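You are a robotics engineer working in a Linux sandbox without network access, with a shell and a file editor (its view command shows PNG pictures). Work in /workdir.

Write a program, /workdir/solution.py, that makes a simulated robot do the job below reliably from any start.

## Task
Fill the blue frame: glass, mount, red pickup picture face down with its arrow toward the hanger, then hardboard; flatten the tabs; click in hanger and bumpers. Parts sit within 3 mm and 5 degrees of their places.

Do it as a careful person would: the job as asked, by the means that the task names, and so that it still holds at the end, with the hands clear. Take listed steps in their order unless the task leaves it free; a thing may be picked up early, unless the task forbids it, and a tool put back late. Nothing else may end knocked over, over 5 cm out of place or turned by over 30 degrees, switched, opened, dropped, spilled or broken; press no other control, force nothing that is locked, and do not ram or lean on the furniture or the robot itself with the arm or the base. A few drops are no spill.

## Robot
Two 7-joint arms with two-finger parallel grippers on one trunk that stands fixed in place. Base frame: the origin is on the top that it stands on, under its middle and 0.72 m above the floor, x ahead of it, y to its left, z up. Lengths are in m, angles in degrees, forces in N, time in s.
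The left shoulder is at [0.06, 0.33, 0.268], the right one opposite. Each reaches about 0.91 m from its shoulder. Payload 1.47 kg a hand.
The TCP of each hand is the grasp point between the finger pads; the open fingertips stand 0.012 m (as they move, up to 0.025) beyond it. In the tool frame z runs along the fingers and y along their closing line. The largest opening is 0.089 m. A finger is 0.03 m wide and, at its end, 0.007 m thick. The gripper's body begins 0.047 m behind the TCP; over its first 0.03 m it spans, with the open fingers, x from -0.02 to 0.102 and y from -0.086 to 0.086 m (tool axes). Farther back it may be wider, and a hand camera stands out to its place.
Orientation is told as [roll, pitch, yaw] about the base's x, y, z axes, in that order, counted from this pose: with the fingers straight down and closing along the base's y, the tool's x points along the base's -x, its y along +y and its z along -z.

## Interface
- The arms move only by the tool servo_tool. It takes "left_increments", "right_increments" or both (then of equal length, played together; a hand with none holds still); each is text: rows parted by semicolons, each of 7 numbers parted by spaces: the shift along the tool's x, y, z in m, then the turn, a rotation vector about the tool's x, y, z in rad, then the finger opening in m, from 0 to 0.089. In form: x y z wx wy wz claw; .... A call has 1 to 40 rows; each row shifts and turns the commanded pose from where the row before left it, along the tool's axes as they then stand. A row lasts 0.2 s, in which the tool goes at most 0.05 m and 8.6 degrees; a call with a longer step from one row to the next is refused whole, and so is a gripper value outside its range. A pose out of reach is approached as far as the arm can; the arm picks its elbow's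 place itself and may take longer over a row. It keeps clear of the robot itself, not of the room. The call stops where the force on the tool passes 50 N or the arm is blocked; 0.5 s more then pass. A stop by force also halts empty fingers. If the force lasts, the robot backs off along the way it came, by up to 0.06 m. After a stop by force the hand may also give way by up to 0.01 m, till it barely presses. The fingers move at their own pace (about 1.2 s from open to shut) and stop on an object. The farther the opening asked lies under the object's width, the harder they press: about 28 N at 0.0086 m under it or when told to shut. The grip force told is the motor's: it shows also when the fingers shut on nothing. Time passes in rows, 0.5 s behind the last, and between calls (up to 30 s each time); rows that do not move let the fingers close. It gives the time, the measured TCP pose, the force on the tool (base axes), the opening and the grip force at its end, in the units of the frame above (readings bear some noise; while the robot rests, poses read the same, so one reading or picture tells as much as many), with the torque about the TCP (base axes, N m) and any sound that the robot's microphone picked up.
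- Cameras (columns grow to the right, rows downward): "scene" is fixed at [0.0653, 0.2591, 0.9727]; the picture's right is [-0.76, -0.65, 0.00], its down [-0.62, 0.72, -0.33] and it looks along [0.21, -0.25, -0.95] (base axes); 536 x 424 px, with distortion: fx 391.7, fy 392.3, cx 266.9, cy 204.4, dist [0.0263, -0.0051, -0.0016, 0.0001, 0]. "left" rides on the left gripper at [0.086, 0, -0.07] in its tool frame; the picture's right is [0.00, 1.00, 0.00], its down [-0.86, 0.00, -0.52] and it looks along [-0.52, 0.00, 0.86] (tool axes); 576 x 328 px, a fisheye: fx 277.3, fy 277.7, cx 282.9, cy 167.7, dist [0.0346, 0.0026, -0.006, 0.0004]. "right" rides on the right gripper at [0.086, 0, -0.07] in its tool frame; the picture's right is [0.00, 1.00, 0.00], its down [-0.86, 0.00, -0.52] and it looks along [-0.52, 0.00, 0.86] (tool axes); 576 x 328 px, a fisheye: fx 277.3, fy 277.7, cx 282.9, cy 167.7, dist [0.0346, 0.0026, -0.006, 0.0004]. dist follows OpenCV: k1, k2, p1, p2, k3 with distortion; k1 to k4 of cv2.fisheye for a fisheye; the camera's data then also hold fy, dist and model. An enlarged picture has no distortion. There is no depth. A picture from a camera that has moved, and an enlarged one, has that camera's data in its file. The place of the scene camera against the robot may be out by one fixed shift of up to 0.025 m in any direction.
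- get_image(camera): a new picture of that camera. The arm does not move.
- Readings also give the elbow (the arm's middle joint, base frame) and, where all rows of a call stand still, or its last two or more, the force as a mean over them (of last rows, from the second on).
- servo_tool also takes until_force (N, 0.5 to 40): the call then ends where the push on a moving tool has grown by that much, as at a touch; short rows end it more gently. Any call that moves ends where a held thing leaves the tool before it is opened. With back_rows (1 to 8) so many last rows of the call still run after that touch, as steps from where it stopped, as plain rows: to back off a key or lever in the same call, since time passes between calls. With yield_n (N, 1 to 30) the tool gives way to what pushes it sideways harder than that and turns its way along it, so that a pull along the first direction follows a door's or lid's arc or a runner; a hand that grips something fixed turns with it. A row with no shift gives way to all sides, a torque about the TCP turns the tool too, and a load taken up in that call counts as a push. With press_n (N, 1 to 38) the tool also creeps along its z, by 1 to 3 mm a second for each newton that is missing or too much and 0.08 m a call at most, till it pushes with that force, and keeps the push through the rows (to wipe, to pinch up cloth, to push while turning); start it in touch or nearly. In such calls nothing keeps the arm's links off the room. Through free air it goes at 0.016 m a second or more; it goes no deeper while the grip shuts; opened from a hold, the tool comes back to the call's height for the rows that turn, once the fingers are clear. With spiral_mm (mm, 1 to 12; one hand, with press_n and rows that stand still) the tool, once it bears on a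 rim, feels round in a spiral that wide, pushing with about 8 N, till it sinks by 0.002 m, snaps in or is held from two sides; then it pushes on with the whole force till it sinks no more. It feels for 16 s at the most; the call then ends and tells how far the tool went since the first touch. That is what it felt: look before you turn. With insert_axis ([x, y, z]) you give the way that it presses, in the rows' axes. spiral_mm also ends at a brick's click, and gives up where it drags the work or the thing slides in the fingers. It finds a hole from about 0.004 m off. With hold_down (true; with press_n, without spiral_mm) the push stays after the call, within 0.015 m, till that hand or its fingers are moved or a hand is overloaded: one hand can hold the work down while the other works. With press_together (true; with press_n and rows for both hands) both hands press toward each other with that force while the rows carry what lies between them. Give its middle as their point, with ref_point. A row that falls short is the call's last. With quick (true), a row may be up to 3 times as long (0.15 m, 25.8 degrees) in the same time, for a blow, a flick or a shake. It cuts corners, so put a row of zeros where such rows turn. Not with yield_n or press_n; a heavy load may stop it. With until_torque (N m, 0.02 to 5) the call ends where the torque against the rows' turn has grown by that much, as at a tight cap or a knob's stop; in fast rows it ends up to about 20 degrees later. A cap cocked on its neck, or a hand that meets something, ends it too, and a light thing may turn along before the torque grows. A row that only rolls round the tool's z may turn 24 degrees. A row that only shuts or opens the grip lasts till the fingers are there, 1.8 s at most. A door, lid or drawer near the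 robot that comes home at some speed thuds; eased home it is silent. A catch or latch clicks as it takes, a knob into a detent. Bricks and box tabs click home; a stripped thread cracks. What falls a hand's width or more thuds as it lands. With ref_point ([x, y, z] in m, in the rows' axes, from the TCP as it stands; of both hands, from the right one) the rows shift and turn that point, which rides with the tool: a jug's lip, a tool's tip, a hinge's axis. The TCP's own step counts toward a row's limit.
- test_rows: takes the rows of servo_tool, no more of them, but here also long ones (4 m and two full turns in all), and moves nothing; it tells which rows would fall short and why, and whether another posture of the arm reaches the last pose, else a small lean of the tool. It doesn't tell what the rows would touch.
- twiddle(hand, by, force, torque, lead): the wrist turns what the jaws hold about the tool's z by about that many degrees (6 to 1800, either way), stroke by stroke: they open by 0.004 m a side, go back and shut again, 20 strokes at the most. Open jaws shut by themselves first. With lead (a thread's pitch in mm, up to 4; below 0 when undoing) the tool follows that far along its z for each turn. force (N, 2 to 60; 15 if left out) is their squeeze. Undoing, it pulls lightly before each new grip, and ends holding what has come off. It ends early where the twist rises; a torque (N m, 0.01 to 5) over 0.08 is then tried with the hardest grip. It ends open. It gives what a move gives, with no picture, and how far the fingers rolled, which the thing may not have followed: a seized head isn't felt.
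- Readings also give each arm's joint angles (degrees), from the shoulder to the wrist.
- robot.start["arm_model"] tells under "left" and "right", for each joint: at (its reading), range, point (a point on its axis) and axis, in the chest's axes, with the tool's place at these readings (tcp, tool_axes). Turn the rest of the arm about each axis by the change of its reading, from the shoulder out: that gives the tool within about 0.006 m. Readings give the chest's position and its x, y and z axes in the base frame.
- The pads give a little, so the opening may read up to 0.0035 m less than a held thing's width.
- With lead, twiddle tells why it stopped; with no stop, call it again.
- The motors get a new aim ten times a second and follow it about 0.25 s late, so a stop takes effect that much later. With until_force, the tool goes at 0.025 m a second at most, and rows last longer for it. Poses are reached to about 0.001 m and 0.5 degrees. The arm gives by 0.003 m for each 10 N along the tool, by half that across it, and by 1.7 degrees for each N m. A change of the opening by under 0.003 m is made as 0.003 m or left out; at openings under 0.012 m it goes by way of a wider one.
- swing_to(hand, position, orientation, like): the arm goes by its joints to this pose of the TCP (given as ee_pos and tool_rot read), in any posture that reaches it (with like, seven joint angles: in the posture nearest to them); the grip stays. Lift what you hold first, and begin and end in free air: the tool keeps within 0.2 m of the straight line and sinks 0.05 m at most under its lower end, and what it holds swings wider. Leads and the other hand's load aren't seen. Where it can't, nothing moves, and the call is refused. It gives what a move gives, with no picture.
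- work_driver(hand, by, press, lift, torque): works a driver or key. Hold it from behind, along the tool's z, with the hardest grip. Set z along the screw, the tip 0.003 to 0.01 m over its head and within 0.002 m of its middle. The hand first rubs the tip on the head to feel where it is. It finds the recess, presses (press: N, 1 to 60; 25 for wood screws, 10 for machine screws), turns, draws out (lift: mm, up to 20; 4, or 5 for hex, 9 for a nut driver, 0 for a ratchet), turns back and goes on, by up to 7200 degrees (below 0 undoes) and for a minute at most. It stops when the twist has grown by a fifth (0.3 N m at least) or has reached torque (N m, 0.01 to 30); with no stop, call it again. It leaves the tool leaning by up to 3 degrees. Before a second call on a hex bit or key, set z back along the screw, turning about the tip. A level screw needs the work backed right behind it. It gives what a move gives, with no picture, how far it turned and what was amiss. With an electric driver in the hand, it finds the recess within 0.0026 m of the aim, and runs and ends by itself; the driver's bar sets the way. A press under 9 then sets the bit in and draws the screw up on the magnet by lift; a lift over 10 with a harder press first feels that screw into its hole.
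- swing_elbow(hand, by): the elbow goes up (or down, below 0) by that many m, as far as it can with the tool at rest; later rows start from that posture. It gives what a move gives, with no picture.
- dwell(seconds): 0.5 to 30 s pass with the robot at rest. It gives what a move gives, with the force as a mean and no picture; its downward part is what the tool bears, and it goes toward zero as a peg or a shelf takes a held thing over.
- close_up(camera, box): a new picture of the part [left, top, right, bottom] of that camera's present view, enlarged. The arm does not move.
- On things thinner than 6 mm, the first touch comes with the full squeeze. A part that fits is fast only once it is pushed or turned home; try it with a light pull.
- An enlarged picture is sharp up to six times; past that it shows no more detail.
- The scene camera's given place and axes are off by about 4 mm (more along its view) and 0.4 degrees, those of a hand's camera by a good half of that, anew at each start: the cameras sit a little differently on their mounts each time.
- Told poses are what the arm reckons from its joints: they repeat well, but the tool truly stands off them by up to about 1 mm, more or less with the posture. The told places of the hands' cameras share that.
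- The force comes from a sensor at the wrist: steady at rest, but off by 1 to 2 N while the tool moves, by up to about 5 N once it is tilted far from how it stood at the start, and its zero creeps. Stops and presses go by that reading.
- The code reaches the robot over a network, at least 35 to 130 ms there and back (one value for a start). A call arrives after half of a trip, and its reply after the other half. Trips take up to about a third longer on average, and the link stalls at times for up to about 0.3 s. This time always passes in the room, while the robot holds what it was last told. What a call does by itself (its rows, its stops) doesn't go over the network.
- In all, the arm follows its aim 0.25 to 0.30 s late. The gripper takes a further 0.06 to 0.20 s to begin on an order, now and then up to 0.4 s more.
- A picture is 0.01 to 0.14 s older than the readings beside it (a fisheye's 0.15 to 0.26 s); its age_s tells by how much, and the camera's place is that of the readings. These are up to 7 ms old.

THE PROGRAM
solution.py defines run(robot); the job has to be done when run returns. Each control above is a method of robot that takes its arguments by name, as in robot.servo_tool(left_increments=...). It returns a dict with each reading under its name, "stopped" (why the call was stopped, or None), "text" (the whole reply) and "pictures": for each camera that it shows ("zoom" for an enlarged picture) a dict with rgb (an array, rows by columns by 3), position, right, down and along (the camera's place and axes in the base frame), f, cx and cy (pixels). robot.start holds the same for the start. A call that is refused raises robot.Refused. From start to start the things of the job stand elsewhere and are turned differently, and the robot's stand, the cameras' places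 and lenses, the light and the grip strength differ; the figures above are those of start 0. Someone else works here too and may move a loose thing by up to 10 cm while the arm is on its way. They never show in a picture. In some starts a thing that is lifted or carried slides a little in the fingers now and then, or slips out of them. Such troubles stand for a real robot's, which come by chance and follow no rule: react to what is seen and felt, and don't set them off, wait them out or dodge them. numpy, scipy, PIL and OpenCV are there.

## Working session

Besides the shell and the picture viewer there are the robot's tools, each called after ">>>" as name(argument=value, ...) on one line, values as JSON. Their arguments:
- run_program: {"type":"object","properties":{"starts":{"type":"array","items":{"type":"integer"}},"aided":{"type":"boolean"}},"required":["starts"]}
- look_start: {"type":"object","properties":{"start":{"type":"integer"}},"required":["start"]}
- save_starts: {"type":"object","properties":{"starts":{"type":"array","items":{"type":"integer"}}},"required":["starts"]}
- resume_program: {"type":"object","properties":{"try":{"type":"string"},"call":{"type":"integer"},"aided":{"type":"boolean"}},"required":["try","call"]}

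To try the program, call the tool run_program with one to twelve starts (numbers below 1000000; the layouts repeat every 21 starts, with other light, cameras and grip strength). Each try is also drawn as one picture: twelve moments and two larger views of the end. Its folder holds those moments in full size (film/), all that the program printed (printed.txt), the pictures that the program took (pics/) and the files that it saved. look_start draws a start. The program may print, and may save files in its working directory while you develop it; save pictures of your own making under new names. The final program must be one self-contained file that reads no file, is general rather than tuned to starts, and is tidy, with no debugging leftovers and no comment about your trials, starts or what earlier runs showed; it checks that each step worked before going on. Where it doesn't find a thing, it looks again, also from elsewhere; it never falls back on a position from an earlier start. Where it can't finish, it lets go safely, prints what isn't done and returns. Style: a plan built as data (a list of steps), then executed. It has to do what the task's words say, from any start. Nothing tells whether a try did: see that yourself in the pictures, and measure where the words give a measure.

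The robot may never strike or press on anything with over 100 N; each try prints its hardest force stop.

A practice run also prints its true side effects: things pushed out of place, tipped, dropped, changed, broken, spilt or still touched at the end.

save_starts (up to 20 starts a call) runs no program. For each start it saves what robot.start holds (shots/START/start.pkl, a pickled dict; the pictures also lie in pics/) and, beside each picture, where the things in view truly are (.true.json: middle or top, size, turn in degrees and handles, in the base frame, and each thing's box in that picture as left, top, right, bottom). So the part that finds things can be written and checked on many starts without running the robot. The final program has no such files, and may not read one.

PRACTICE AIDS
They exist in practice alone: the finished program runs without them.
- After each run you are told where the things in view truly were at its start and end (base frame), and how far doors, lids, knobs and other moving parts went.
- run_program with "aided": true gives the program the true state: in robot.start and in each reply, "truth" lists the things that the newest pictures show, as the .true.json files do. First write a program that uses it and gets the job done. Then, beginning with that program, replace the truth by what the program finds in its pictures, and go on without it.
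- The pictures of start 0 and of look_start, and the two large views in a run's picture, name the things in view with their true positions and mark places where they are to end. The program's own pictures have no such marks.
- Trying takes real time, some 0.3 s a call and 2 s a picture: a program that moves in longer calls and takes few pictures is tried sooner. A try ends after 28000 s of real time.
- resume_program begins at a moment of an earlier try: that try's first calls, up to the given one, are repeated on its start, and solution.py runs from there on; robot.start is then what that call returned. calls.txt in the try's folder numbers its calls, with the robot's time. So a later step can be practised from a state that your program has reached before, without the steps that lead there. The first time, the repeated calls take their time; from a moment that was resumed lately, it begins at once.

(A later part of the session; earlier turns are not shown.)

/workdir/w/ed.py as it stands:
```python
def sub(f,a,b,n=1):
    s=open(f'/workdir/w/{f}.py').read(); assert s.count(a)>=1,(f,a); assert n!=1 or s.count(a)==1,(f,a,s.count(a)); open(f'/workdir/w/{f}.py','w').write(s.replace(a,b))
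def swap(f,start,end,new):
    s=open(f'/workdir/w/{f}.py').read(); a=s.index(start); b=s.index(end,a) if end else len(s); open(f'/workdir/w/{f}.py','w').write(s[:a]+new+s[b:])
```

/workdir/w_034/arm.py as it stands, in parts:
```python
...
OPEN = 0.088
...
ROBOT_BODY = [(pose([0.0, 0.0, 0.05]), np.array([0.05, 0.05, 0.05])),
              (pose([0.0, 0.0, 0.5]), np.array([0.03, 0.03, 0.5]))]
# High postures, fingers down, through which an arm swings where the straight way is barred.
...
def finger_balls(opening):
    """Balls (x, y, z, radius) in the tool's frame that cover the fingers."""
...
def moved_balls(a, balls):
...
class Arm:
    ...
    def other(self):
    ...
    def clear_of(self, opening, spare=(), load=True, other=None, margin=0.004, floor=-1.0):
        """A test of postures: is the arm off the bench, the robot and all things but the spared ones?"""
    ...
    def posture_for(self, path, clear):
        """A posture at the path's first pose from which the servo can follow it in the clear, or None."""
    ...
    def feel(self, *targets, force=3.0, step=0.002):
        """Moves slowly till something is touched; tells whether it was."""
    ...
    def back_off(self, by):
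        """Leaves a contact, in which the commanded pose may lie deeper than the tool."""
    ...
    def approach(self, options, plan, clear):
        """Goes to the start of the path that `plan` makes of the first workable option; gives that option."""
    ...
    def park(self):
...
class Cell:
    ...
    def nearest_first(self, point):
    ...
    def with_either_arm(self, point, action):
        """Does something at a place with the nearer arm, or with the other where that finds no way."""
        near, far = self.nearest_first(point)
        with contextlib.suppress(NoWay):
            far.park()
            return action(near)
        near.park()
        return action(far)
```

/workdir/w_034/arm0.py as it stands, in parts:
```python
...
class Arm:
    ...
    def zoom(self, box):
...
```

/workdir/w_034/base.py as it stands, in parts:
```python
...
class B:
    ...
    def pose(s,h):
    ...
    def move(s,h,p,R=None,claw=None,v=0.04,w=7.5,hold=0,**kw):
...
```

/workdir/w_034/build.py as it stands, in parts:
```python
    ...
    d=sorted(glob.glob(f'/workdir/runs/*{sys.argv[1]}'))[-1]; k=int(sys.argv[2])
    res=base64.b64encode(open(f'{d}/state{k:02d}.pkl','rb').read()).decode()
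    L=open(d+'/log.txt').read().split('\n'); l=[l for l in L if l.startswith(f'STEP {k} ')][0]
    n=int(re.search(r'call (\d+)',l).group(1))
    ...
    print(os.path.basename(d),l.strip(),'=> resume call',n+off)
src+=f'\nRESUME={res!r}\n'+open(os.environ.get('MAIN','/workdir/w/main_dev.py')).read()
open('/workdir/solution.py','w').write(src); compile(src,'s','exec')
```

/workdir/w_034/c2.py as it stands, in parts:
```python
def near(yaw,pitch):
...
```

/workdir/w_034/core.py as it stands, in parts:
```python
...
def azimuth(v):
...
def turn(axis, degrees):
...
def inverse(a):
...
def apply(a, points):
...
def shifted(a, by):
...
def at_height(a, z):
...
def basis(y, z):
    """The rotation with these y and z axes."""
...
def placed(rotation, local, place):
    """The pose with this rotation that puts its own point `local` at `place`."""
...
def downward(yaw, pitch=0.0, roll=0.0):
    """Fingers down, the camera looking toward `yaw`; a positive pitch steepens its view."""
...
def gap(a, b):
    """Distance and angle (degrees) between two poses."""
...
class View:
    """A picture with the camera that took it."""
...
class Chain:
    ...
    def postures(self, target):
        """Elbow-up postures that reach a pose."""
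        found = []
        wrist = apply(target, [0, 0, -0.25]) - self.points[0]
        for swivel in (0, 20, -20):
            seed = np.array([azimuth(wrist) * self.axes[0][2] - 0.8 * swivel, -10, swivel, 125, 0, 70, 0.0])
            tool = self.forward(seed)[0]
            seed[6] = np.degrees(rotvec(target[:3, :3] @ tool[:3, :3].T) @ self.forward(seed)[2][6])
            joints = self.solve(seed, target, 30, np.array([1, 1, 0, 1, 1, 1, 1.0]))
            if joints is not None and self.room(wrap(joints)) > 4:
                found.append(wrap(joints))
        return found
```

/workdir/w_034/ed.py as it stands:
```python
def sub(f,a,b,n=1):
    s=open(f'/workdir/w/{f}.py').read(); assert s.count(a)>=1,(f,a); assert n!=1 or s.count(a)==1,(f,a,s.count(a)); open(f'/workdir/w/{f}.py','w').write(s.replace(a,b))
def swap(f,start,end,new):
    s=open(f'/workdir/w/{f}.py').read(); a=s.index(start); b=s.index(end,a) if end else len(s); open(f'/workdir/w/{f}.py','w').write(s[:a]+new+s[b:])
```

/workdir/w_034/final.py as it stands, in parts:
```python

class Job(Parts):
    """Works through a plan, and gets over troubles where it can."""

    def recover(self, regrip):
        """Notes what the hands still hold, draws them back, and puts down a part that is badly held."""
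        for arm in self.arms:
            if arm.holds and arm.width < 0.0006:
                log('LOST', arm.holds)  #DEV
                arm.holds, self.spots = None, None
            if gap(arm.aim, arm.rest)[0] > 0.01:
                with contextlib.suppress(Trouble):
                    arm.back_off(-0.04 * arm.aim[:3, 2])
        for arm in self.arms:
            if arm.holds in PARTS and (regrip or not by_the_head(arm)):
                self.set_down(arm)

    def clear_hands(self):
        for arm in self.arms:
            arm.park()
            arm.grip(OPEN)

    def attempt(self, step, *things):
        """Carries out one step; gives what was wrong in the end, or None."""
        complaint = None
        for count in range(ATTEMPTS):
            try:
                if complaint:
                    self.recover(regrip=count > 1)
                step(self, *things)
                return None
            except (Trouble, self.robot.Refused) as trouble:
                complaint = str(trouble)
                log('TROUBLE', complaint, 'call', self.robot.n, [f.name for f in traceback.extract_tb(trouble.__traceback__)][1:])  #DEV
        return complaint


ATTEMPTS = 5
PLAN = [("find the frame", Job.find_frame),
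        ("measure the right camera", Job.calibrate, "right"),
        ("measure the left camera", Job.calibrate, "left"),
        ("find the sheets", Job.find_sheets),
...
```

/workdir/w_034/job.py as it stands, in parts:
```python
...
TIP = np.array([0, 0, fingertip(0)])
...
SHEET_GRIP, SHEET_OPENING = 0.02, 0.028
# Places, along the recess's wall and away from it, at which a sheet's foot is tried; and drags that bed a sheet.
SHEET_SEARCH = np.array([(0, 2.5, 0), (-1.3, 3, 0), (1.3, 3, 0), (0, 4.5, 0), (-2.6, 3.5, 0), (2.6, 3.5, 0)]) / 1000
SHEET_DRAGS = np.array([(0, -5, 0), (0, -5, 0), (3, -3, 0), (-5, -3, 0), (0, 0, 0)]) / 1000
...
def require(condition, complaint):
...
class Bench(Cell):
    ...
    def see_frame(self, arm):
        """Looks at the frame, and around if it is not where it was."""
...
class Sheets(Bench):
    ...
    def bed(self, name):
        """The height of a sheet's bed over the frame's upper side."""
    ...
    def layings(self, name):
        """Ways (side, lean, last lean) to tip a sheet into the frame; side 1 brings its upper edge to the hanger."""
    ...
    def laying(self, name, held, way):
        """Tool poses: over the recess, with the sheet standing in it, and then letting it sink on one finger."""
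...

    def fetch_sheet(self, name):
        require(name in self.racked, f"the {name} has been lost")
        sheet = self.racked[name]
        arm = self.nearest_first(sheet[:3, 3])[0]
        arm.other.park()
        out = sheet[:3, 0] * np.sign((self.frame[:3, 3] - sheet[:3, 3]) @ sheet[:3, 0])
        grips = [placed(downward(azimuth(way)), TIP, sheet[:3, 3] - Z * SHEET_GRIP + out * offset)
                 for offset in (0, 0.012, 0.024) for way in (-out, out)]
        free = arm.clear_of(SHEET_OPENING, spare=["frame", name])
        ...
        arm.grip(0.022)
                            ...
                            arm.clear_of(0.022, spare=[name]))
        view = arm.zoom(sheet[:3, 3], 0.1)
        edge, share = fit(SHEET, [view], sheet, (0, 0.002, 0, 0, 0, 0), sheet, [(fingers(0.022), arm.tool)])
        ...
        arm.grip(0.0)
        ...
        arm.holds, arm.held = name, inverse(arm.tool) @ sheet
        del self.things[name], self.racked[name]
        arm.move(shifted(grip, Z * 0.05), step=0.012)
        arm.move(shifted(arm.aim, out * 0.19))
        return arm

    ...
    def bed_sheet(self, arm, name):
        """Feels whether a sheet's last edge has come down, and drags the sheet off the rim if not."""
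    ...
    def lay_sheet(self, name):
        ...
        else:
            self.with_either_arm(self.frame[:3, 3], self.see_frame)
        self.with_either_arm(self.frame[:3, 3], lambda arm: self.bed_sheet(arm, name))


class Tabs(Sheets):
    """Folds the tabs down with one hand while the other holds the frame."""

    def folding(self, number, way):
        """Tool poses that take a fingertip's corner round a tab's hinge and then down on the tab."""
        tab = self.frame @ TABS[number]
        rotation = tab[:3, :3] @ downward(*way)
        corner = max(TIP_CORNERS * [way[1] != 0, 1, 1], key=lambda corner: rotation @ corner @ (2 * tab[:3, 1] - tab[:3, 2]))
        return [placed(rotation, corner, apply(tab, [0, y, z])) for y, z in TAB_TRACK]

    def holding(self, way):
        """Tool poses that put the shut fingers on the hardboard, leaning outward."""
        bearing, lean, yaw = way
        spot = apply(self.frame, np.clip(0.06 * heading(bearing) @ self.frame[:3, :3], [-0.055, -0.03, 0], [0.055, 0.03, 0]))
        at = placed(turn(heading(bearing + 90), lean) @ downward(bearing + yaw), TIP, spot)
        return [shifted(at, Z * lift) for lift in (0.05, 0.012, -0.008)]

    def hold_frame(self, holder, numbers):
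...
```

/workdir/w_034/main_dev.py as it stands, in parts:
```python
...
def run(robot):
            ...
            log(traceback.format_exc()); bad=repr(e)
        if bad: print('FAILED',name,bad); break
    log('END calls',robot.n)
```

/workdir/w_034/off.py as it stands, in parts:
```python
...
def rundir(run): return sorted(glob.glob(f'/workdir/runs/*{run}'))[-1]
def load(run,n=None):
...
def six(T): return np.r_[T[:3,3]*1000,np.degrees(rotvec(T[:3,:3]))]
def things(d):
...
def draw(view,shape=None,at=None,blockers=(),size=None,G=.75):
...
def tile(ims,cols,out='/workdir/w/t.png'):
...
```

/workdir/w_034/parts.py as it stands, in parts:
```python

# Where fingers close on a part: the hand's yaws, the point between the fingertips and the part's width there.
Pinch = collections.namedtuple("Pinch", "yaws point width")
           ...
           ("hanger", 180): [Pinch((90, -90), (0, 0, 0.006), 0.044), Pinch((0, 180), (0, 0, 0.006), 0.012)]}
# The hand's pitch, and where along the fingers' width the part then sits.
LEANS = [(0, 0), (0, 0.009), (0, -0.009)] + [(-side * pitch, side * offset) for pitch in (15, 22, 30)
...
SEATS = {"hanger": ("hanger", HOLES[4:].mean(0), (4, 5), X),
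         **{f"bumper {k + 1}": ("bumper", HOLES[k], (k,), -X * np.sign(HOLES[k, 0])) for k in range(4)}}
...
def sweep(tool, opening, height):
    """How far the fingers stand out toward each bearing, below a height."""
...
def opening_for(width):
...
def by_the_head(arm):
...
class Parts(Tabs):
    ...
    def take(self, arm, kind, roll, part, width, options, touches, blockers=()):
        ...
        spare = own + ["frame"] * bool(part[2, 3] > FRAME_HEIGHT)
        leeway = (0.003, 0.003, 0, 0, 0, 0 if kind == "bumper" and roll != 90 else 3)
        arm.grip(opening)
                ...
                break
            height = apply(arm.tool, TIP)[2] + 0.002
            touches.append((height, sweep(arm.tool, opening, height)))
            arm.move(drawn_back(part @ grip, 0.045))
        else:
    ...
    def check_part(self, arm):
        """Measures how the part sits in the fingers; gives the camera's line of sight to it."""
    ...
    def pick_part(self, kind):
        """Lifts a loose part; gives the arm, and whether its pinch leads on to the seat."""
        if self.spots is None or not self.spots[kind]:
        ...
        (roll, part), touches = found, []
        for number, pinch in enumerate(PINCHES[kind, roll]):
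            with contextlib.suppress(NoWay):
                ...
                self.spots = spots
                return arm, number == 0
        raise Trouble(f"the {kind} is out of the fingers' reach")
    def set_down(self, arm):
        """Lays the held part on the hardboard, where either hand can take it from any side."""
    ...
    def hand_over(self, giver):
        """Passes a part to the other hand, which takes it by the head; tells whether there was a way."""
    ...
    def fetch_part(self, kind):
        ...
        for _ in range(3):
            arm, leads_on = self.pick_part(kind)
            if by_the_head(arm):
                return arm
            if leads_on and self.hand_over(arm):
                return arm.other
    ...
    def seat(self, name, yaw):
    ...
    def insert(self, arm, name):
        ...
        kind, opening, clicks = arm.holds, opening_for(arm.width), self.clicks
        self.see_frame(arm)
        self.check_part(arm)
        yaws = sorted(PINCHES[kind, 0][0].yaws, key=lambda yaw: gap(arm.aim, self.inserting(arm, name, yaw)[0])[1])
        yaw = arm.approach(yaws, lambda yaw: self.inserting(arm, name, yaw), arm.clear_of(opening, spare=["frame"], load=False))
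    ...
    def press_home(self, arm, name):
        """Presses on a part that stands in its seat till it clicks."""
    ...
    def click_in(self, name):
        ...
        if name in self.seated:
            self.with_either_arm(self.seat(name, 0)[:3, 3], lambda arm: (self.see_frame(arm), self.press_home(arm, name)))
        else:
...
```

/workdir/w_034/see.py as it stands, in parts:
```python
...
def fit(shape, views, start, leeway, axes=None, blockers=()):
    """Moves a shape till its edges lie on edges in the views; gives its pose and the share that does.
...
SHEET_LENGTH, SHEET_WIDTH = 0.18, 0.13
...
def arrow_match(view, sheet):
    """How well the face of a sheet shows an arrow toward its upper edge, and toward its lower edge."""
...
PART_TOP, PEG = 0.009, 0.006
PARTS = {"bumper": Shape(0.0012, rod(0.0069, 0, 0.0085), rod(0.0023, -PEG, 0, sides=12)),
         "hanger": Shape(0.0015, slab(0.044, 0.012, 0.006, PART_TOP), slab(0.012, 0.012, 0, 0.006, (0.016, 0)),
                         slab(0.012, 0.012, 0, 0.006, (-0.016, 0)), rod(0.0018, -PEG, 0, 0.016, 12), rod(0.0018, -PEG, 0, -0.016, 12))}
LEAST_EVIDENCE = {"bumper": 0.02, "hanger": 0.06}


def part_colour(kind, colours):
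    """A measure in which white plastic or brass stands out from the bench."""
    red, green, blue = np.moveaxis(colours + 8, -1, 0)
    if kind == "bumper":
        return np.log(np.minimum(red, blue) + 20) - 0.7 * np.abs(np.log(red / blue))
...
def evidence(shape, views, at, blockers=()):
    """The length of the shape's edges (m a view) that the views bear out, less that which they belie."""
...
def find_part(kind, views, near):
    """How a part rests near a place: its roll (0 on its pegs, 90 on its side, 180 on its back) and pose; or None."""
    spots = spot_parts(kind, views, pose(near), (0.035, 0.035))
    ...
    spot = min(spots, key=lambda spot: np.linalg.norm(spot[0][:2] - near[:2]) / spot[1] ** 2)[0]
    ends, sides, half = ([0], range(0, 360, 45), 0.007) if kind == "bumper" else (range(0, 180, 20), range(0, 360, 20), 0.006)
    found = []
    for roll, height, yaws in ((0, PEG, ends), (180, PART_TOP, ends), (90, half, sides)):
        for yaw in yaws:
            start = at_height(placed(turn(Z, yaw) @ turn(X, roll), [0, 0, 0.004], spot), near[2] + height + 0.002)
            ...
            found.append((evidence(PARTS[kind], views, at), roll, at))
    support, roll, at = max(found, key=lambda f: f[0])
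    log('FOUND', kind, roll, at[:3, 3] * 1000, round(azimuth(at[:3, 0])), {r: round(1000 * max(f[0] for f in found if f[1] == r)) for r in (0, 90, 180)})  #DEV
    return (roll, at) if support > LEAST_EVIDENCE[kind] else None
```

```bash
cd /workdir && cat > w/p1.py <<'E'
exec(open('/workdir/w/ed.py').read())
sub('arm','''              (pose([0.0, 0.0, 0.5]),''','''              (pose([-0.02, 0.0, 0.1]), np.array([0.095, 0.026, 0.011])),
              (pose([0.0, 0.0, 0.5]),''')
swap('arm','''        near, far = self.nearest_first(point)
        with contextlib''',None,'''        near, far = self.nearest_first(point)
        for arm in (near, far):
            with contextlib.suppress(NoWay):
                arm.other.park()
                return action(arm)
        far.park()
        return action(near)
''')
# touch height
sub('parts','''            height = apply(arm.tool, TIP)[2] + 0.002
            touches.append((height, sweep(arm.tool, opening, height)))
''','''            height = moved_balls(arm.tool, finger_balls(opening))[:, 2].min()
            touches.append((height, sweep(arm.tool, opening, height)))
''')
# tipped bumper
swap('parts','# Where fingers close on a part','# The hand\'s pitch','''# Where fingers close on a part: the hand's yaws, the point between the fingertips, the part's width there,
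# and whether its head stays free for the other hand. They are listed by the part's kind and roll.
Pinch = collections.namedtuple("Pinch", "yaws point width head_free", defaults=[False])
ANY_YAW = range(0, 360, 15)
PINCHES = {("bumper", 0): [Pinch(ANY_YAW, (0, 0, 0.0015), 0.014)],
           ("bumper", TIPPED): [Pinch((90, -90), (0, 0.002, -0.0054), 0.014), Pinch((90, -90), (0, -0.0035, 0.0017), 0.014)],
           ("bumper", 90): [Pinch((-90,), (0, -0.004, -0.0165), 0.0046, True), Pinch((90, -90), (0, -0.004, 0.0045), 0.014)],
           ("bumper", 180): [Pinch(ANY_YAW, (0, 0, 0.001), 0.0046, True)],
           ("hanger", 0): [Pinch((0, 180), (0, 0, 0.0015), 0.012), Pinch((90, -90), (0, 0, 0.0015), 0.044)],
           ("hanger", 90): [Pinch((-90,), (0, -0.003, 0.0045), 0.044, True), Pinch((90,), (0, -0.003, 0.0045), 0.044),
                            *(Pinch((0, 180), (x, -0.003, 0.0015), 0.015) for x in (0.016, -0.016))],
           ("hanger", 180): [Pinch((90, -90), (0, 0, 0.006), 0.044, True), Pinch((0, 180), (0, 0, 0.006), 0.012)]}
''')
sub('parts','''0 if kind == "bumper" and roll != 90 else 3)''','''0 if kind == "bumper" and roll % 180 == 0 else 3)''')
sub('parts','''"""Lifts a loose part; gives the arm, and whether its pinch leads on to the seat."""''','''"""Lifts a loose part; gives the arm and its pinch."""''')
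sub('parts','''for number, pinch in enumerate(PINCHES[kind, roll]):''','''for pinch in PINCHES[kind, roll]:''')
sub('parts','''return arm, number == 0''','''return arm, pinch''')
sub('parts','''arm, leads_on = self.pick_part(kind)''','''arm, pinch = self.pick_part(kind)''')
sub('parts','''if leads_on and self.hand_over(arm):''','''if pinch.head_free and self.hand_over(arm):''')
sub('see','''LEAST_EVIDENCE = {"bumper": 0.02, "hanger": 0.06}
''','''LEAST_EVIDENCE = {"bumper": 0.02, "hanger": 0.06}
# How a part may rest: its roll (on its pegs, tipped onto its rim, on its side, on its back), the height of its
# origin and the yaws that look different.
TIPPED = 52
RESTS = {"bumper": [(0, PEG, [0]), (TIPPED, 0.0055, range(0, 360, 45)), (90, 0.007, range(0, 360, 45)), (180, PART_TOP, [0])],
         "hanger": [(0, PEG, range(0, 180, 20)), (90, 0.006, range(0, 360, 20)), (180, PART_TOP, range(0, 180, 20))]}
''')
sub('see','''"""How a part rests near a place: its roll (0 on its pegs, 90 on its side, 180 on its back) and pose; or None."""''','''"""The roll and pose of the part that rests near a place, or None."""''')
swap('see','    ends, sides, half =','        for yaw in yaws:','''    found = []
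    for roll, height, yaws in RESTS[kind]:
''')
sub('see','for r in (0, 90, 180)})','for r, _, _ in RESTS[kind]})')
# frame is looked at again in recover only
sub('parts','''        self.see_frame(arm)
        self.check_part(arm)
        yaws''','''        yaws''')
sub('parts','''lambda arm: (self.see_frame(arm), self.press_home(arm, name)))''','''lambda arm: self.press_home(arm, name))''')
sub('job','''        else:
            self.with_either_arm(self.frame[:3, 3], self.see_frame)
        self.with_either_arm(self.frame[:3, 3], lambda arm: self.bed_sheet(arm, name))
''','''        self.with_either_arm(self.frame[:3, 3], lambda arm: self.bed_sheet(arm, name))

    def check_arrow(self):
        view = self.with_either_arm(self.frame[:3, 3], self.see_frame)
        right, wrong = arrow_match(view, self.frame @ pose([0, SHEET_WIDTH / 2, self.bed("picture")], basis(-Z, Y)))
        log('ARROW', right, wrong)  #DEV
        require(right > max(wrong, 0.4), "the picture shows no arrow toward the hanger")

    def return_sheet(self, arm):
        """Stands the held sheet back in its slot."""
        name = arm.holds
        arm.other.park()
        *_, over, home = arm.approach([self.drawing(name, self.racked[name] @ inverse(arm.held))[::-1]], lambda path: path,
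                                      arm.clear_of(0.022, spare=[name], load=False))
        arm.move(over, step=0.02)
        arm.feel(home)
        arm.grip(0.022)
        arm.holds = None
        arm.move(over)
''')
swap('job','    def fetch_sheet','        view = arm.zoom(sheet','''    def outward(self, name):
        """The way along a racked sheet that leads toward the frame."""
        along, place = self.racked[name][:3, 0], self.racked[name][:3, 3]
        return along * np.sign((self.frame[:3, 3] - place) @ along)

    def drawing(self, name, grip):
        """Tool poses that lift a sheet from its slot and draw it out from between the others."""
        return [grip, shifted(grip, Z * 0.05), shifted(grip, Z * 0.05 + self.outward(name) * 0.19)]

    def fetch_sheet(self, name):
        sheet, out = self.racked[name], self.outward(name)
        arm = self.nearest_first(sheet[:3, 3])[0]
        arm.other.park()
        grips = [placed(downward(azimuth(way)), TIP, sheet[:3, 3] - Z * SHEET_GRIP + out * offset)
                 for offset in (0, 0.012, 0.024) for way in (-out, out)]
        free = arm.clear_of(SHEET_OPENING, spare=["frame", name])
        options = (grip for way in self.layings(name) for grip in grips
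                   if arm.posture_for(self.laying(name, inverse(grip) @ sheet, way), free) is not None)
        arm.grip(0.022)
        grip = arm.approach(options, lambda at: [shifted(at, Z * 0.05), *self.drawing(name, at)], arm.clear_of(0.022, spare=[name]))
''')
sub('job','''        del self.things[name], self.racked[name]
        arm.move(shifted(grip, Z * 0.05), step=0.012)
        arm.move(shifted(arm.aim, out * 0.19))
''','''        self.things.pop(name, None)
        _, lifted, drawn = self.drawing(name, grip)
        arm.move(lifted, step=0.012)
        arm.move(drawn)
''')
sub('job','''[(0, 2.5, 0), (-1.3, 3, 0), (1.3, 3, 0), (0, 4.5, 0), (-2.6, 3.5, 0), (2.6, 3.5, 0)]''','''[(0, 3.5, 0), (-1.3, 4.5, 0), (1.3, 4.5, 0), (0, 7, 0), (-2.6, 5, 0), (2.6, 5, 0)]''')
open('/workdir/w/final.py','w').write('''

class Job(Parts):
    """Works through a plan, and gets over troubles where it can."""

    def draw_back(self):
        """Notes what the hands still hold, and takes them out of any contact."""
        for arm in self.arms:
            if arm.holds and arm.width < 0.0006:
                log('LOST', arm.holds)  #DEV
                arm.holds, self.spots = None, None
            if gap(arm.aim, arm.rest)[0] > 0.01:
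                arm.back_off(-0.04 * arm.aim[:3, 2])

    def recover(self, regrip):
        """Gets ready for another go: finds the frame anew, and puts down a part that is badly held."""
        self.draw_back()
        if self.frame is not None:
            self.with_either_arm(self.frame[:3, 3], self.see_frame)
        for arm in self.arms:
            if arm.holds in PARTS and (regrip or not by_the_head(arm)):
                self.set_down(arm)

    def clear_hands(self):
        for arm in self.arms:
            arm.park()
            arm.grip(OPEN)

    def let_go(self):
        """Puts down what the hands hold and takes them away, as far as that can be done."""
        faults = Trouble, self.robot.Refused
        with contextlib.suppress(*faults):
            self.draw_back()
        for arm in self.arms:
            with contextlib.suppress(*faults):
                if arm.holds:
                    self.set_down(arm) if arm.holds in PARTS else self.return_sheet(arm)
            with contextlib.suppress(*faults):
                if arm.holds:
                    arm.feel(at_height(arm.aim, 0.02), step=0.005)
                    arm.grip(opening_for(arm.width))
                    arm.holds = None
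                    arm.back_off(Z * 0.05)
        with contextlib.suppress(*faults):
            self.clear_hands()

    def attempt(self, step, *things):
        """Carries out one step; gives what was wrong in the end, or None."""
        complaint = None
        for count in range(ATTEMPTS):
            try:
                if complaint:
                    self.recover(regrip=count > 1)
                step(self, *things)
                return None
            except (Trouble, self.robot.Refused) as trouble:
                complaint = str(trouble)
                log('TROUBLE', complaint, 'call', self.robot.n, [f.name for f in traceback.extract_tb(trouble.__traceback__)][1:])  #DEV
        return complaint


ATTEMPTS = 6
PLAN = [("find the frame", Job.find_frame),
        ("measure the right camera", Job.calibrate, "right"),
        ("measure the left camera", Job.calibrate, "left"),
        ("find the sheets", Job.find_sheets),
        ("find the hanger and the bumpers", Job.list_parts),
        ("lay in the glass", Job.lay_sheet, "glass"),
        ("lay in the mount", Job.lay_sheet, "mount"),
        ("lay in the picture", Job.lay_sheet, "picture"),
        ("see that the arrow points to the hanger", Job.check_arrow),
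        ("lay in the hardboard", Job.lay_sheet, "hardboard"),
        ("flatten the tabs", Job.flatten_tabs),
        *((f"click in the {name}", Job.click_in, name) for name in SEATS),
        ("take the hands away", Job.clear_hands)]
''')
sub('main_dev',"if bad: print('FAILED',name,bad); break","if bad: print('FAILED',name,bad); job.let_go(); break")
E
python w/p1.py && python w/build.py && python w/m4.py 17 1 6 15 0 && cat > w/a13.py <<'E'
# re-run find_part on recorded examine views
exec(open('/workdir/w/off.py').read())
import re
def log(*a): print('   ',*a[1:],flush=True)
for run in sys.argv[1:]:
    L=open(rundir(run)+'/log.txt').read().split('\n'); pics=[]
    st=pickle.load(open(rundir(run)+'/state05.pkl','rb'))[1]; corr=dict(zip(('left','right'),[a['correction'] for a in st['_arms']]))
    for l in L:
        m=re.match(r'#(\d+) pic (\w+)',l)
        if m: pics.append(int(m.group(1)))
        if l.startswith('FOUND bumper'):
            p=np.array(re.search(r'\[([^]]*)\]',l).group(1).split(),float)/1000
            V=[View(d['pic'],corr[d['camera']]) for d in load(run,pics[-3:])]
            print(run,l.split()[2],end=''); find_part('bumper',V,np.array([p[0],p[1],0.02*(p[2]>0.018)]))
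E
timeout 500 python w/a13.py 034_start52 034_start71 034_start80 034_start49 034_start57
```

```text
17 ['hL0/7', 'hR0/6', 'bR0/3', 'bR0/1', 'bR0/3', 'bL0/7'] 3s
1 ['hL0/8', 'hL0/3', 'bR0/0', 'bR0/7', 'bR0/0', 'bR0/0'] 2s
6 ['hR0/3', 'hL0/12', 'bR0/3', 'bR0/0', 'bR0/0', 'bR0/0'] 1s
15 ['hR0/0', 'hR0/0', 'bR0/3', 'bR0/0', 'bR0/0', 'bR0/0'] 2s
0 ['hR0/0', 'hR0/0', 'bR0/1', 'bR0/0', 'bL0/9', 'bR0/0'] 5s
034_start52 0    bumper 0 [ 147.47 -102.16    5.97] 0 {0: 36, 52: 11, 90: 11, 180: 29}
034_start52 0    bumper 0 [ 154.85 -144.24    5.86] 0 {0: 36, 52: 11, 90: 10, 180: 28}
034_start52 0    bumper 0 [ 375.74 -327.04    5.94] 0 {0: 34, 52: 10, 90: 8, 180: 27}
034_start52 0    bumper 0 [ 420.86 -175.83    6.24] 0 {0: 34, 52: 10, 90: 10, 180: 27}
034_start52 180    bumper 180 [ 418.16 -260.48    9.55] 0 {0: 34, 52: 14, 90: 14, 180: 40}
034_start52 90    bumper 90 [285.49  44.12  23.99] 74 {0: 17, 52: 16, 90: 28, 180: 16}
034_start71 0    bumper 0 [ 280.25 -369.17    6.45] 0 {0: 30, 52: 10, 90: 10, 180: 21}
034_start71 0    bumper 0 [ 396.44 -190.12    6.02] 0 {0: 36, 52: 11, 90: 10, 180: 29}
034_start71 0    bumper 0 [ 398.98 -232.09    6.1 ] 0 {0: 35, 52: 10, 90: 11, 180: 29}
034_start71 180    bumper 180 [ 356.12 -144.36    9.56] 0 {0: 39, 52: 14, 90: 14, 180: 45}
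034_start80 180    bumper 52 [77.6   1.6   6.95] 80 {0: 10, 52: 19, 90: 17, 180: 12}
034_start80 90    bumper 52 [79.47  1.17  4.98] 141 {0: 13, 52: 23, 90: 21, 180: 20}
034_start80 180    bumper 52 [80.    1.29  5.28] 141 {0: 12, 52: 26, 90: 21, 180: 21}
034_start80 90    bumper 52 [80.84  0.23  6.8 ] 155 {0: 12, 52: 22, 90: 20, 180: 18}
034_start80 180    bumper 52 [78.38  0.77  4.52] 145 {0: 13, 52: 24, 90: 19, 180: 20}
034_start49 0    bumper 0 [ 387.56 -196.08    6.11] 0 {0: 33, 52: 11, 90: 11, 180: 27}
034_start49 0    bumper 0 [388.28   2.33   8.26] 0 {0: 39, 52: 14, 90: 12, 180: 32}
034_start49 0    bumper 0 [422.19  24.39   6.49] 0 {0: 35, 52: 11, 90: 11, 180: 28}
034_start49 0    bumper 0 [434.28 179.73   5.94] 0 {0: 34, 52: 12, 90: 9, 180: 27}
034_start57 0    bumper 0 [ 183.47 -101.97    6.36] 0 {0: 26, 52: 18, 90: 17, 180: 22}
034_start57 0    bumper 0 [134.44 -58.05   6.17] 0 {0: 23, 52: 17, 90: 15, 180: 20}
034_start57 0    bumper 0 [115.96 -16.15   5.76] 0 {0: 23, 52: 14, 90: 16, 180: 19}
034_start57 0    bumper 0 [ 348.7  -270.96    5.88] 0 {0: 24, 52: 16, 90: 18, 180: 19}
```

```bash
cd /workdir && for d in runs/031_* runs/034_*; do echo -n "${d#runs/} "; grep -h '^FOUND' $d/log.txt | sed -E 's/FOUND (.)[a-z]+ [0-9]+ .*\{(.*)\}/\1:\2/; s/[0-9]+: //g; s/, /\//g' | tr '\n' ' ' | cut -c1-110 | tr -d '\n'; echo -n ' | '; grep -h '^HOVER' $d/log.txt | awk '{printf "%s ", $4}' | cut -c1-40 | tr -d '\n';  echo -n ' | '; grep -h '^HELD bumper' $d/log.txt | awk '{printf "%s ", $3}' | cut -c1-60; done; grep -E 'pic .*bumper 2' runs/034_start57/log.txt | head -5
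```

```text
031_start44 h:45/128/60 b:36/10/28 b:28/9/22 b:29/10/21 b:37/9/29  | 144 51 36 35 37 37  | 0.45 0.51 0.53 0.55 0.45 0.63 0.64 0.47 
031_start46 h:55/120/64 b:29/12/22 b:25/11/16 b:32/13/27 b:35/11/28  | 140 52 39 39 38 37  | 0.41 0.57 0.58 0.45 0.53 0.45 0.41 0.48 
031_start47 h:55/126/66 b:35/10/30 b:36/13/31 b:36/16/33 b:36/14/31  | 128 52 34 36 35 35  | 0.5 0.43 0.56 0.51 0.51 0.58 0.48 0.47 
031_start48  |  | 031_start49  |  | 031_start51  |  | 031_start52  |  | 031_start54 h:45/114/47 b:32/9/25 b:30/11/25 b:36/9/30 b:27/8/21  | 123 54 34 37 34 33  | 0.53 0.54 0.46 0.54 0.44 0.52 0.46 0.55 
031_start55 h:74/119/92 h:56/128/63 b:30/16/27 b:32/17/30 b:30/13/26 b:35/16/32  | 124 129 129 128 136 131 117 113 137 48 3 | 0.45 0.57 0.44 0.51 0.41 0.55 0.58 0.52 
031_start56 h:74/121/62 b:34/12/29 b:36/13/30 b:37/13/30 b:35/9/28  | 118 51 37 37 36 35  | 0.5 0.58 0.45 0.54 0.55 0.53 0.5 0.48 
031_start57 h:65/126/75 b:34/18/30 b:35/14/32 b:28/17/25 b:35/16/30 b:31/17/27 b:27/17/24 b:29/16/26 b:35/17/30  | 141 50 37 34 34 35 37 38 37 36 36 38 39  | 0.56 0.52 0.53 0.51 0.48 0.55 
031_start60 h:58/119/75 b:31/14/27 b:37/15/33 b:32/12/27 b:37/13/32  | 128 88 36 38 35 35  | 0.36 0.61 0.45 0.58 0.56 0.58 0.6 0.54 
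034_start48 h:49/136/76 b:33/16/31 b:33/17/28 b:28/14/25 b:33/16/29  | 128 55 34 39 35 36  | 0.43 0.47 0.45 0.48 0.46 0.47 0.48 0.46 
034_start49 h:54/131/60 b:33/11/26 b:39/11/32 b:35/11/28 b:34/10/27  | 121 62 34 39 35 33  | 0.55 0.45 0.53 0.47 0.51 0.5 0.55 0.6 
034_start51 h:68/125/68 b:36/14/30 b:36/14/31 b:36/14/31 b:39/14/33 b:17/31/18  | 126 55 33 34 35 39 41 36  | 0.46 0.53 0.42 0.54 0.53 0.56 0.5 0.41 0.39 
034_start52 h:47/126/49 h:66/124/69 b:36/11/29 b:35/9/28 b:34/8/27 b:34/10/28 b:35/13/40 b:16/27/15  | 131 136 49 34 39 34 36 43 24 38 34  | 0.48 0.45 0.42 0.49 0.36 0.45 0.38 0.53 0.48 0.5 
034_start57 h:72/106/73 b:26/17/22 b:23/15/19 b:23/16/20 b:22/18/18  | 126 50 37 33 34 35 33 33  | 0.51 0.48 0.54 0.49 0.5 0.5 0.46 0.44 
034_start63 h:59/123/70 h:58/124/66 h:61/123/70 h:53/118/65 h:57/126/67  | 129 127 125 129 130  | 034_start64 h:60/129/70 b:31/18/29 b:35/15/32 b:37/16/34 b:38/18/35  | 138 47 38 34 35 36  | 0.54 0.49 0.54 0.6 0.53 0.49 0.63 0.46 
034_start66 h:69/116/78 h:71/108/78 b:31/17/27 b:35/15/30 b:33/16/30 b:27/15/25  | 109 128 59 36 34 37 36  | 0.4 0.55 0.44 0.44 0.42 0.5 0.51 0.44 
034_start71 h:49/113/58 b:30/10/21 b:36/10/29 b:35/11/29 b:39/13/45  | 135 60 35 36 35 46 23  | 0.42 0.42 0.44 0.43 0.5 0.48 0.46 0.56 0.5 
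034_start80 h:37/118/52 b:12/19/21 b:13/20/20 b:12/21/21 b:12/20/18 b:13/21/21  | 133 58 25 12 18 16  | 034_start82 h:46/129/46 h:47/119/50 b:37/12/30 b:36/9/28 b:29/10/23 b:31/9/22  | 131 135 51 37 35 36 35  | 0.46 0.51 0.46 0.44 0.46 0.5 0.46 0.47 
034_start83 h:65/131/87 b:36/15/33 b:34/12/29 b:35/17/30 b:33/14/28  | 126 48 32 33 38 33  | 0.53 0.46 0.61 0.53 0.42 0.51 0.51 0.54 
#398 pic right [226, 72, 344, 190] click in the bumper 2
#401 pic right [225, 72, 343, 190] click in the bumper 2
#404 pic right [226, 72, 344, 190] click in the bumper 2
#409 pic right [217, 105, 352, 240] click in the bumper 2
#415 pic right [139, 0, 429, 289] click in the bumper 2
```

```bash
cd /workdir && grep -h '^CAL' runs/031_start57/log.txt runs/034_start57/log.txt | sed -E 's/ +/ /g'; grep -h -E '^(HOVER|HOLE|LEVEL|PEG|FOUND)' runs/034_start57/log.txt | sed -E 's/ +/ /g' | cut -c1-90 | head -16; cat > w/a14.py <<'E'
exec(open('/workdir/w/off.py').read())
def log(*a): print('   ',*a[1:],flush=True)
run='034_start57'
st=pickle.load(open(rundir(run)+'/state05.pkl','rb'))[1]; corr=dict(zip(('left','right'),[a['correction'] for a in st['_arms']]))
V=[View(d['pic'],corr[d['camera']]) for d in load(run,[398,401,404])]
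roll,at=find_part('bumper',V,np.array([.134,-.058,0]))
for v in V:
    a=fit(PARTS['bumper'],[v],at,(0.002,0.002,0,0,0,0))[0]; print(six(a)-six(at),evidence(PARTS['bumper'],[v],at),evidence(PARTS['bumper'],[v],a))
tile([draw(v,PARTS['bumper'],at)[160:420,160:420] for v in V],3)
E
python w/a14.py
```

```text
CAL right [317.49 -13.88 20.41 -0.25 0.04 100.2 ] [-1.46 -0.9 4.35 0.38 0.04 0.04] True [6, 5, 6, 6]
CAL left [316.87 -13.19 20.08 0.02 -0.07 100.01] [ 2.66 0.07 2.48 -0.16 -0.1 0.11] True [6, 5, 6, 6, 6]
CAL right [317.32 -14.03 20.26 -0.25 0.05 100.09] [-1.19 -0.82 4.57 0.37 0.02 0.14] True [5, 6, 5, 6, 6]
CAL left [316.84 -13.36 20.03 0.01 -0.07 100.02] [ 2.73 0.02 2.45 -0.17 -0.08 0.11] True [6, 5, 6, 6, 6]
FOUND hanger 90 [ 396.07 -189.75 6.02] -115 {0: 72, 90: 106, 180: 73}
HOVER right hanger 126 [-0.12 0. 0.65 -0. 0.04 0. ]
HOVER left hanger 50 [-2.3 1.01 0. -0. 0. -0.2 ]
HOLE [0.17 0.03 0. ]
LEVEL 0.8
PEG [ 0.68 -0.05] 4.8 4.8 sight 42
FOUND bumper 0 [ 183.47 -101.96 6.4 ] 0 {0: 26, 90: 17, 180: 22}
HOVER right bumper 37 [-1.13 0.4 0. 0. 0. 0. ]
HOLE [-0.86 0.14 0. ]
LEVEL 0.2
PEG [-0.03 -0.02] 4.6 4.6 sight 42
FOUND bumper 0 [134.4 -58.04 6.15] 0 {0: 23, 90: 15, 180: 19}
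HOVER right bumper 33 [-1.07 0.35 0. 0. 0. 0. ]
HOLE [-0.81 0.24 0. ]
LEVEL 0.2
PEG [-0.22 -0.04] 4.5 4.5 sight 43
    bumper 0 [134.4  -58.04   6.15] 0 {0: 23, 52: 17, 90: 15, 180: 19}
[ 0.08 -0.04  0.    0.    0.    0.  ] 0.036475917423334774 0.03692348784517913
[-0.8   0.28  0.    0.    0.    0.  ] 0.019093973655217387 0.034265349054947374
[-0.88 -0.51  0.    0.    0.    0.  ] 0.014246952008611086 0.037441838942617246
```

View /workdir/w/t.png

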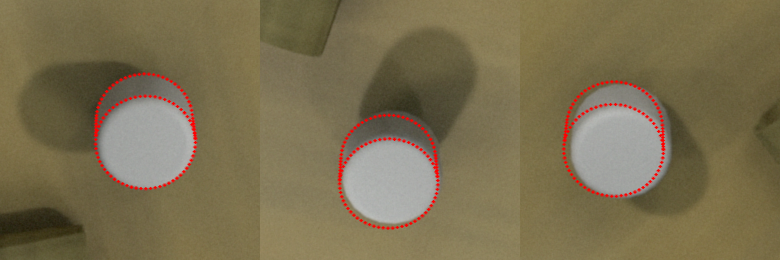

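```bash
cd /workdir && cat > w/p2.py <<'E'
exec(open('/workdir/w/ed.py').read())
swap('see','''    found = []
    for roll, height, yaws in RESTS''','    support, roll, at = max(found','''    shape, found = PARTS[kind], []
    for roll, height, yaws in RESTS[kind]:
        starts = [at_height(placed(turn(Z, yaw) @ turn(X, roll), [0, 0, 0.004], spot), near[2] + height + 0.002) for yaw in yaws]
        at = max((fit(shape, views, start, (0.005, 0.005, 0.003, 0, 0, yaws[-1] / len(yaws) / 2))[0] for start in starts),
                 key=lambda at: evidence(shape, views, at))
        singly = [evidence(shape, [view], fit(shape, [view], at, (0.0006, 0.0006, 0, 0, 0, 0))[0]) for view in views]
        found.append((np.mean(singly), roll, at))
''')
E
python w/p2.py; sed -i "s/if l.startswith('FOUND bumper')/if l.startswith('FOUND')/; s/find_part('bumper'/find_part(l.split()[1]/" w/a13.py; (timeout 500 python w/a13.py 034_start52 034_start71 034_start80 > w/o1.txt &); timeout 500 python w/a13.py 034_start66 034_start57 031_start55 034_start51; sleep 3; cat w/o1.txt
```

```text
034_start66 90    hanger 90 [ 125.46 -254.07    6.93] 106 {0: 70, 90: 122, 180: 83}
034_start66 90    hanger 90 [296.52   9.69  23.36] 75 {0: 75, 90: 127, 180: 96}
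034_start66 0    bumper 0 [179.97  36.85   5.52] 0 {0: 38, 52: 17, 90: 18, 180: 34}
034_start66 0    bumper 0 [ 291.38 -308.99    5.82] 0 {0: 35, 52: 15, 90: 14, 180: 31}
034_start66 0    bumper 0 [ 378.1  -148.44    5.75] 0 {0: 37, 52: 16, 90: 16, 180: 32}
034_start66 0    bumper 0 [ 423.67 -144.82    5.64] 0 {0: 36, 52: 15, 90: 16, 180: 32}
034_start57 90    hanger 90 [ 396.08 -189.78    6.02] -115 {0: 79, 90: 134, 180: 80}
034_start57 0    bumper 0 [ 183.47 -101.97    6.36] 0 {0: 38, 52: 19, 90: 18, 180: 34}
034_start57 0    bumper 0 [134.44 -58.05   6.17] 0 {0: 36, 52: 18, 90: 15, 180: 32}
034_start57 0    bumper 0 [115.96 -16.15   5.76] 0 {0: 34, 52: 15, 90: 18, 180: 31}
034_start57 0    bumper 0 [ 348.7  -270.96    5.88] 0 {0: 37, 52: 17, 90: 18, 180: 33}
031_start55 90    hanger 90 [ 389.74 -267.03    5.61] -179 {0: 83, 90: 132, 180: 99}
031_start55 90    hanger 90 [289.95   3.1   23.12] 0 {0: 58, 90: 129, 180: 65}
031_start55 0    bumper 0 [ 265.68 -328.44    6.23] 0 {0: 35, 52: 16, 90: 16, 180: 33}
031_start55 0    bumper 0 [ 228.49 -322.31    6.04] 0 {0: 34, 52: 18, 90: 17, 180: 32}
031_start55 0    bumper 0 [ 377.38 -302.94    5.88] 0 {0: 35, 52: 17, 90: 14, 180: 32}
031_start55 0    bumper 0 [ 398.99 -201.17    5.9 ] 0 {0: 36, 52: 15, 90: 16, 180: 33}
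034_start51 90    hanger 90 [ 396.88 -176.7     6.19] -116 {0: 59, 90: 131, 180: 73}
034_start51 0    bumper 0 [154.87 -56.47   6.15] 0 {0: 36, 52: 13, 90: 14, 180: 31}
034_start51 0    bumper 0 [ 283.27 -292.2     6.02] 0 {0: 36, 52: 14, 90: 15, 180: 31}
034_start51 0    bumper 0 [ 396.55 -227.16    6.24] 0 {0: 36, 52: 14, 90: 15, 180: 31}
034_start51 0    bumper 0 [231.63 -98.16   8.07] 0 {0: 39, 52: 14, 90: 15, 180: 34}
034_start51 90    bumper 90 [ 406.07 -294.69    7.21] 20 {0: 18, 52: 18, 90: 35, 180: 19}
034_start52 90    hanger 90 [ 149.32 -241.66    6.09] 82 {0: 47, 90: 123, 180: 50}
034_start52 90    hanger 90 [299.05  62.3   23.13] 0 {0: 75, 90: 126, 180: 67}
034_start52 0    bumper 0 [ 147.47 -102.16    5.97] 0 {0: 37, 52: 13, 90: 11, 180: 30}
034_start52 0    bumper 0 [ 154.85 -144.24    5.86] 0 {0: 36, 52: 11, 90: 11, 180: 29}
034_start52 0    bumper 0 [ 375.74 -327.04    5.94] 0 {0: 34, 52: 9, 90: 7, 180: 27}
034_start52 0    bumper 0 [ 420.86 -175.83    6.24] 0 {0: 36, 52: 11, 90: 10, 180: 30}
034_start52 180    bumper 180 [ 418.16 -260.48    9.55] 0 {0: 39, 52: 15, 90: 14, 180: 44}
034_start52 90    bumper 90 [285.49  44.12  23.99] 74 {0: 17, 52: 17, 90: 33, 180: 18}
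034_start71 90    hanger 90 [ 170.58 -224.94    5.97] -127 {0: 59, 90: 136, 180: 72}
034_start71 0    bumper 0 [ 280.25 -369.17    6.45] 0 {0: 35, 52: 11, 90: 10, 180: 29}
034_start71 0    bumper 0 [ 396.44 -190.12    6.02] 0 {0: 37, 52: 12, 90: 10, 180: 30}
034_start71 0    bumper 0 [ 398.98 -232.09    6.1 ] 0 {0: 36, 52: 10, 90: 12, 180: 30}
034_start71 180    bumper 180 [ 356.12 -144.36    9.56] 0 {0: 39, 52: 15, 90: 14, 180: 45}
034_start80 90    hanger 90 [120.02 -45.14   5.69] -173 {0: 60, 90: 126, 180: 58}
034_start80 180    bumper 52 [77.6   1.6   6.95] 80 {0: 10, 52: 21, 90: 18, 180: 12}
034_start80 90    bumper 52 [79.47  1.17  4.98] 141 {0: 13, 52: 25, 90: 21, 180: 21}
034_start80 180    bumper 52 [80.    1.29  5.28] 141 {0: 12, 52: 26, 90: 21, 180: 23}
034_start80 90    bumper 52 [80.84  0.23  6.8 ] 155 {0: 12, 52: 23, 90: 19, 180: 20}
034_start80 180    bumper 52 [78.38  0.77  4.52] 145 {0: 13, 52: 26, 90: 19, 180: 22}
```

```bash
cd /workdir && cat > w/p3.py <<'E'
exec(open('/workdir/w/ed.py').read())
sub('see','''        found.append((np.mean(singly), roll, at))
''','''        afloat = max(0, abs(at[2, 3] - near[2] - height) - 0.003)
        found.append((np.mean(singly) - afloat, roll, at))
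''')
sub('build',"""    res=base64.b64encode(open(f'{d}/state{k:02d}.pkl','rb').read()).decode()
""","""    import pickle; st=pickle.load(open(f'{d}/state{k:02d}.pkl','rb')); old=int(os.path.basename(d)[:3])<=34
    res=base64.b64encode(pickle.dumps((st[0]+(old and k>7),st[1]))).decode()
""")
E
python w/p3.py; python w/build.py 034_start63 10; cat > w/main_final.py <<'E'


def run(robot):
    job = Job(robot)
    for number, (name, *step) in enumerate(PLAN):
        complaint = job.attempt(*step)
        if complaint:
            job.let_go()
            print(f"Stopped, as {complaint}. Not done: {'; '.join(left[0] for left in PLAN[number:])}.")
            return
    print("The frame is filled, and its tabs, hanger and bumpers are in place.")
E
```

```text
034_start63 STEP 10 click in the hanger call 317 t 504.2 => resume call 317
```

>>> resume_program(try="034_start63", call=317, aided=true)

```text
start 63: the program ran to its end; ended at 929 s after 248 calls; force stops 0; side effects: none; picture: runs/035_start63/film.png
truly, at the start (base frame, m): blue frame middle [0.3, 0.075, 0.011], turned 179.0 degrees; glass pane middle [0.332, 0.285, 0.069], turned 90.0 degrees; window mount middle [0.294, 0.285, 0.069], turned 90.0 degrees; red pickup picture middle [0.256, 0.285, 0.069], turned 90.0 degrees; small hardboard back middle [0.218, 0.285, 0.069], turned 90.0 degrees; wall bumper middle [0.144, -0.129, 0.008], turned -71.0 degrees; wall bumper middle [0.31, -0.356, 0.008], turned 170.0 degrees; wall bumper middle [0.133, -0.286, 0.008], turned 4.0 degrees; wall bumper middle [0.369, -0.196, 0.008], turned 125.0 degrees; brass hanger middle [0.391, -0.16, 0.006], turned -6.0 degrees; near left steel tab middle [0.352, 0.142, 0.026], turned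 to 100.0 degrees (shut 0.0, open 100.0); far left steel tab middle [0.348, 0.006, 0.026], turned to 100.0 degrees (shut 0.0, open 100.0); near right steel tab middle [0.252, 0.144, 0.026], turned to 100.0 degrees (shut 0.0, open 100.0); far right steel tab middle [0.248, 0.009, 0.026], turned to 100.0 degrees (shut 0.0, open 100.0); right steel tab middle [0.207, 0.077, 0.026], turned to 100.0 degrees (shut 0.0, open 100.0)
truly, at the end (base frame, m): blue frame middle [0.31, 0.076, 0.011], turned 180.0 degrees; red pickup picture middle [0.31, 0.076, 0.014], turned -180.0 degrees; small hardboard back middle [0.31, 0.076, 0.016], turned -180.0 degrees; wall bumper middle [0.412, 0.151, 0.02], turned -72.0 degrees; wall bumper middle [0.31, -0.356, 0.008], turned 170.0 degrees; wall bumper middle [0.133, -0.286, 0.008], turned 4.0 degrees; wall bumper middle [0.369, -0.196, 0.008], turned 125.0 degrees; brass hanger middle [0.311, 0.153, 0.021], turned 180.0 degrees; scrap tray middle [0.29, -0.5, 0.013], turned 90.0 degrees; near left steel tab middle [0.361, 0.135, 0.018], turned to -0.0 degrees (shut 0.0, open 100.0); near right steel tab middle [0.261, 0.135, 0.019], turned to -0.0 degrees (shut 0.0, open 100.0); left steel tab middle [0.394, 0.075, 0.018], turned to -0.0 degrees (shut 0.0, open 100.0)
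truly, parts that move: near left steel tab turns from 0 (shut) to 100 (open) degrees: 100 at the start, -0 to 100 on the way, -0 at the end; far left steel tab turns from 0 (shut) to 100 (open) degrees: 100 at the start, -0 to 100 on the way, -0 at the end; near right steel tab turns from 0 (shut) to 100 (open) degrees: 100 at the start, -0 to 100 on the way, -0 at the end; far right steel tab turns from 0 (shut) to 100 (open) degrees: 100 at the start, -0 to 100 on the way, -0 at the end; right steel tab turns from 0 (shut) to 100 (open) degrees: 100 at the start, -0 to 100 on the way, -0 at the end; left steel tab turns from 0 (shut) to 100 (open) degrees: -0 at the start, -0 to -0 on the way, -0 at the end
FAILED click in the bumper 2 the right hand finds no free way
```

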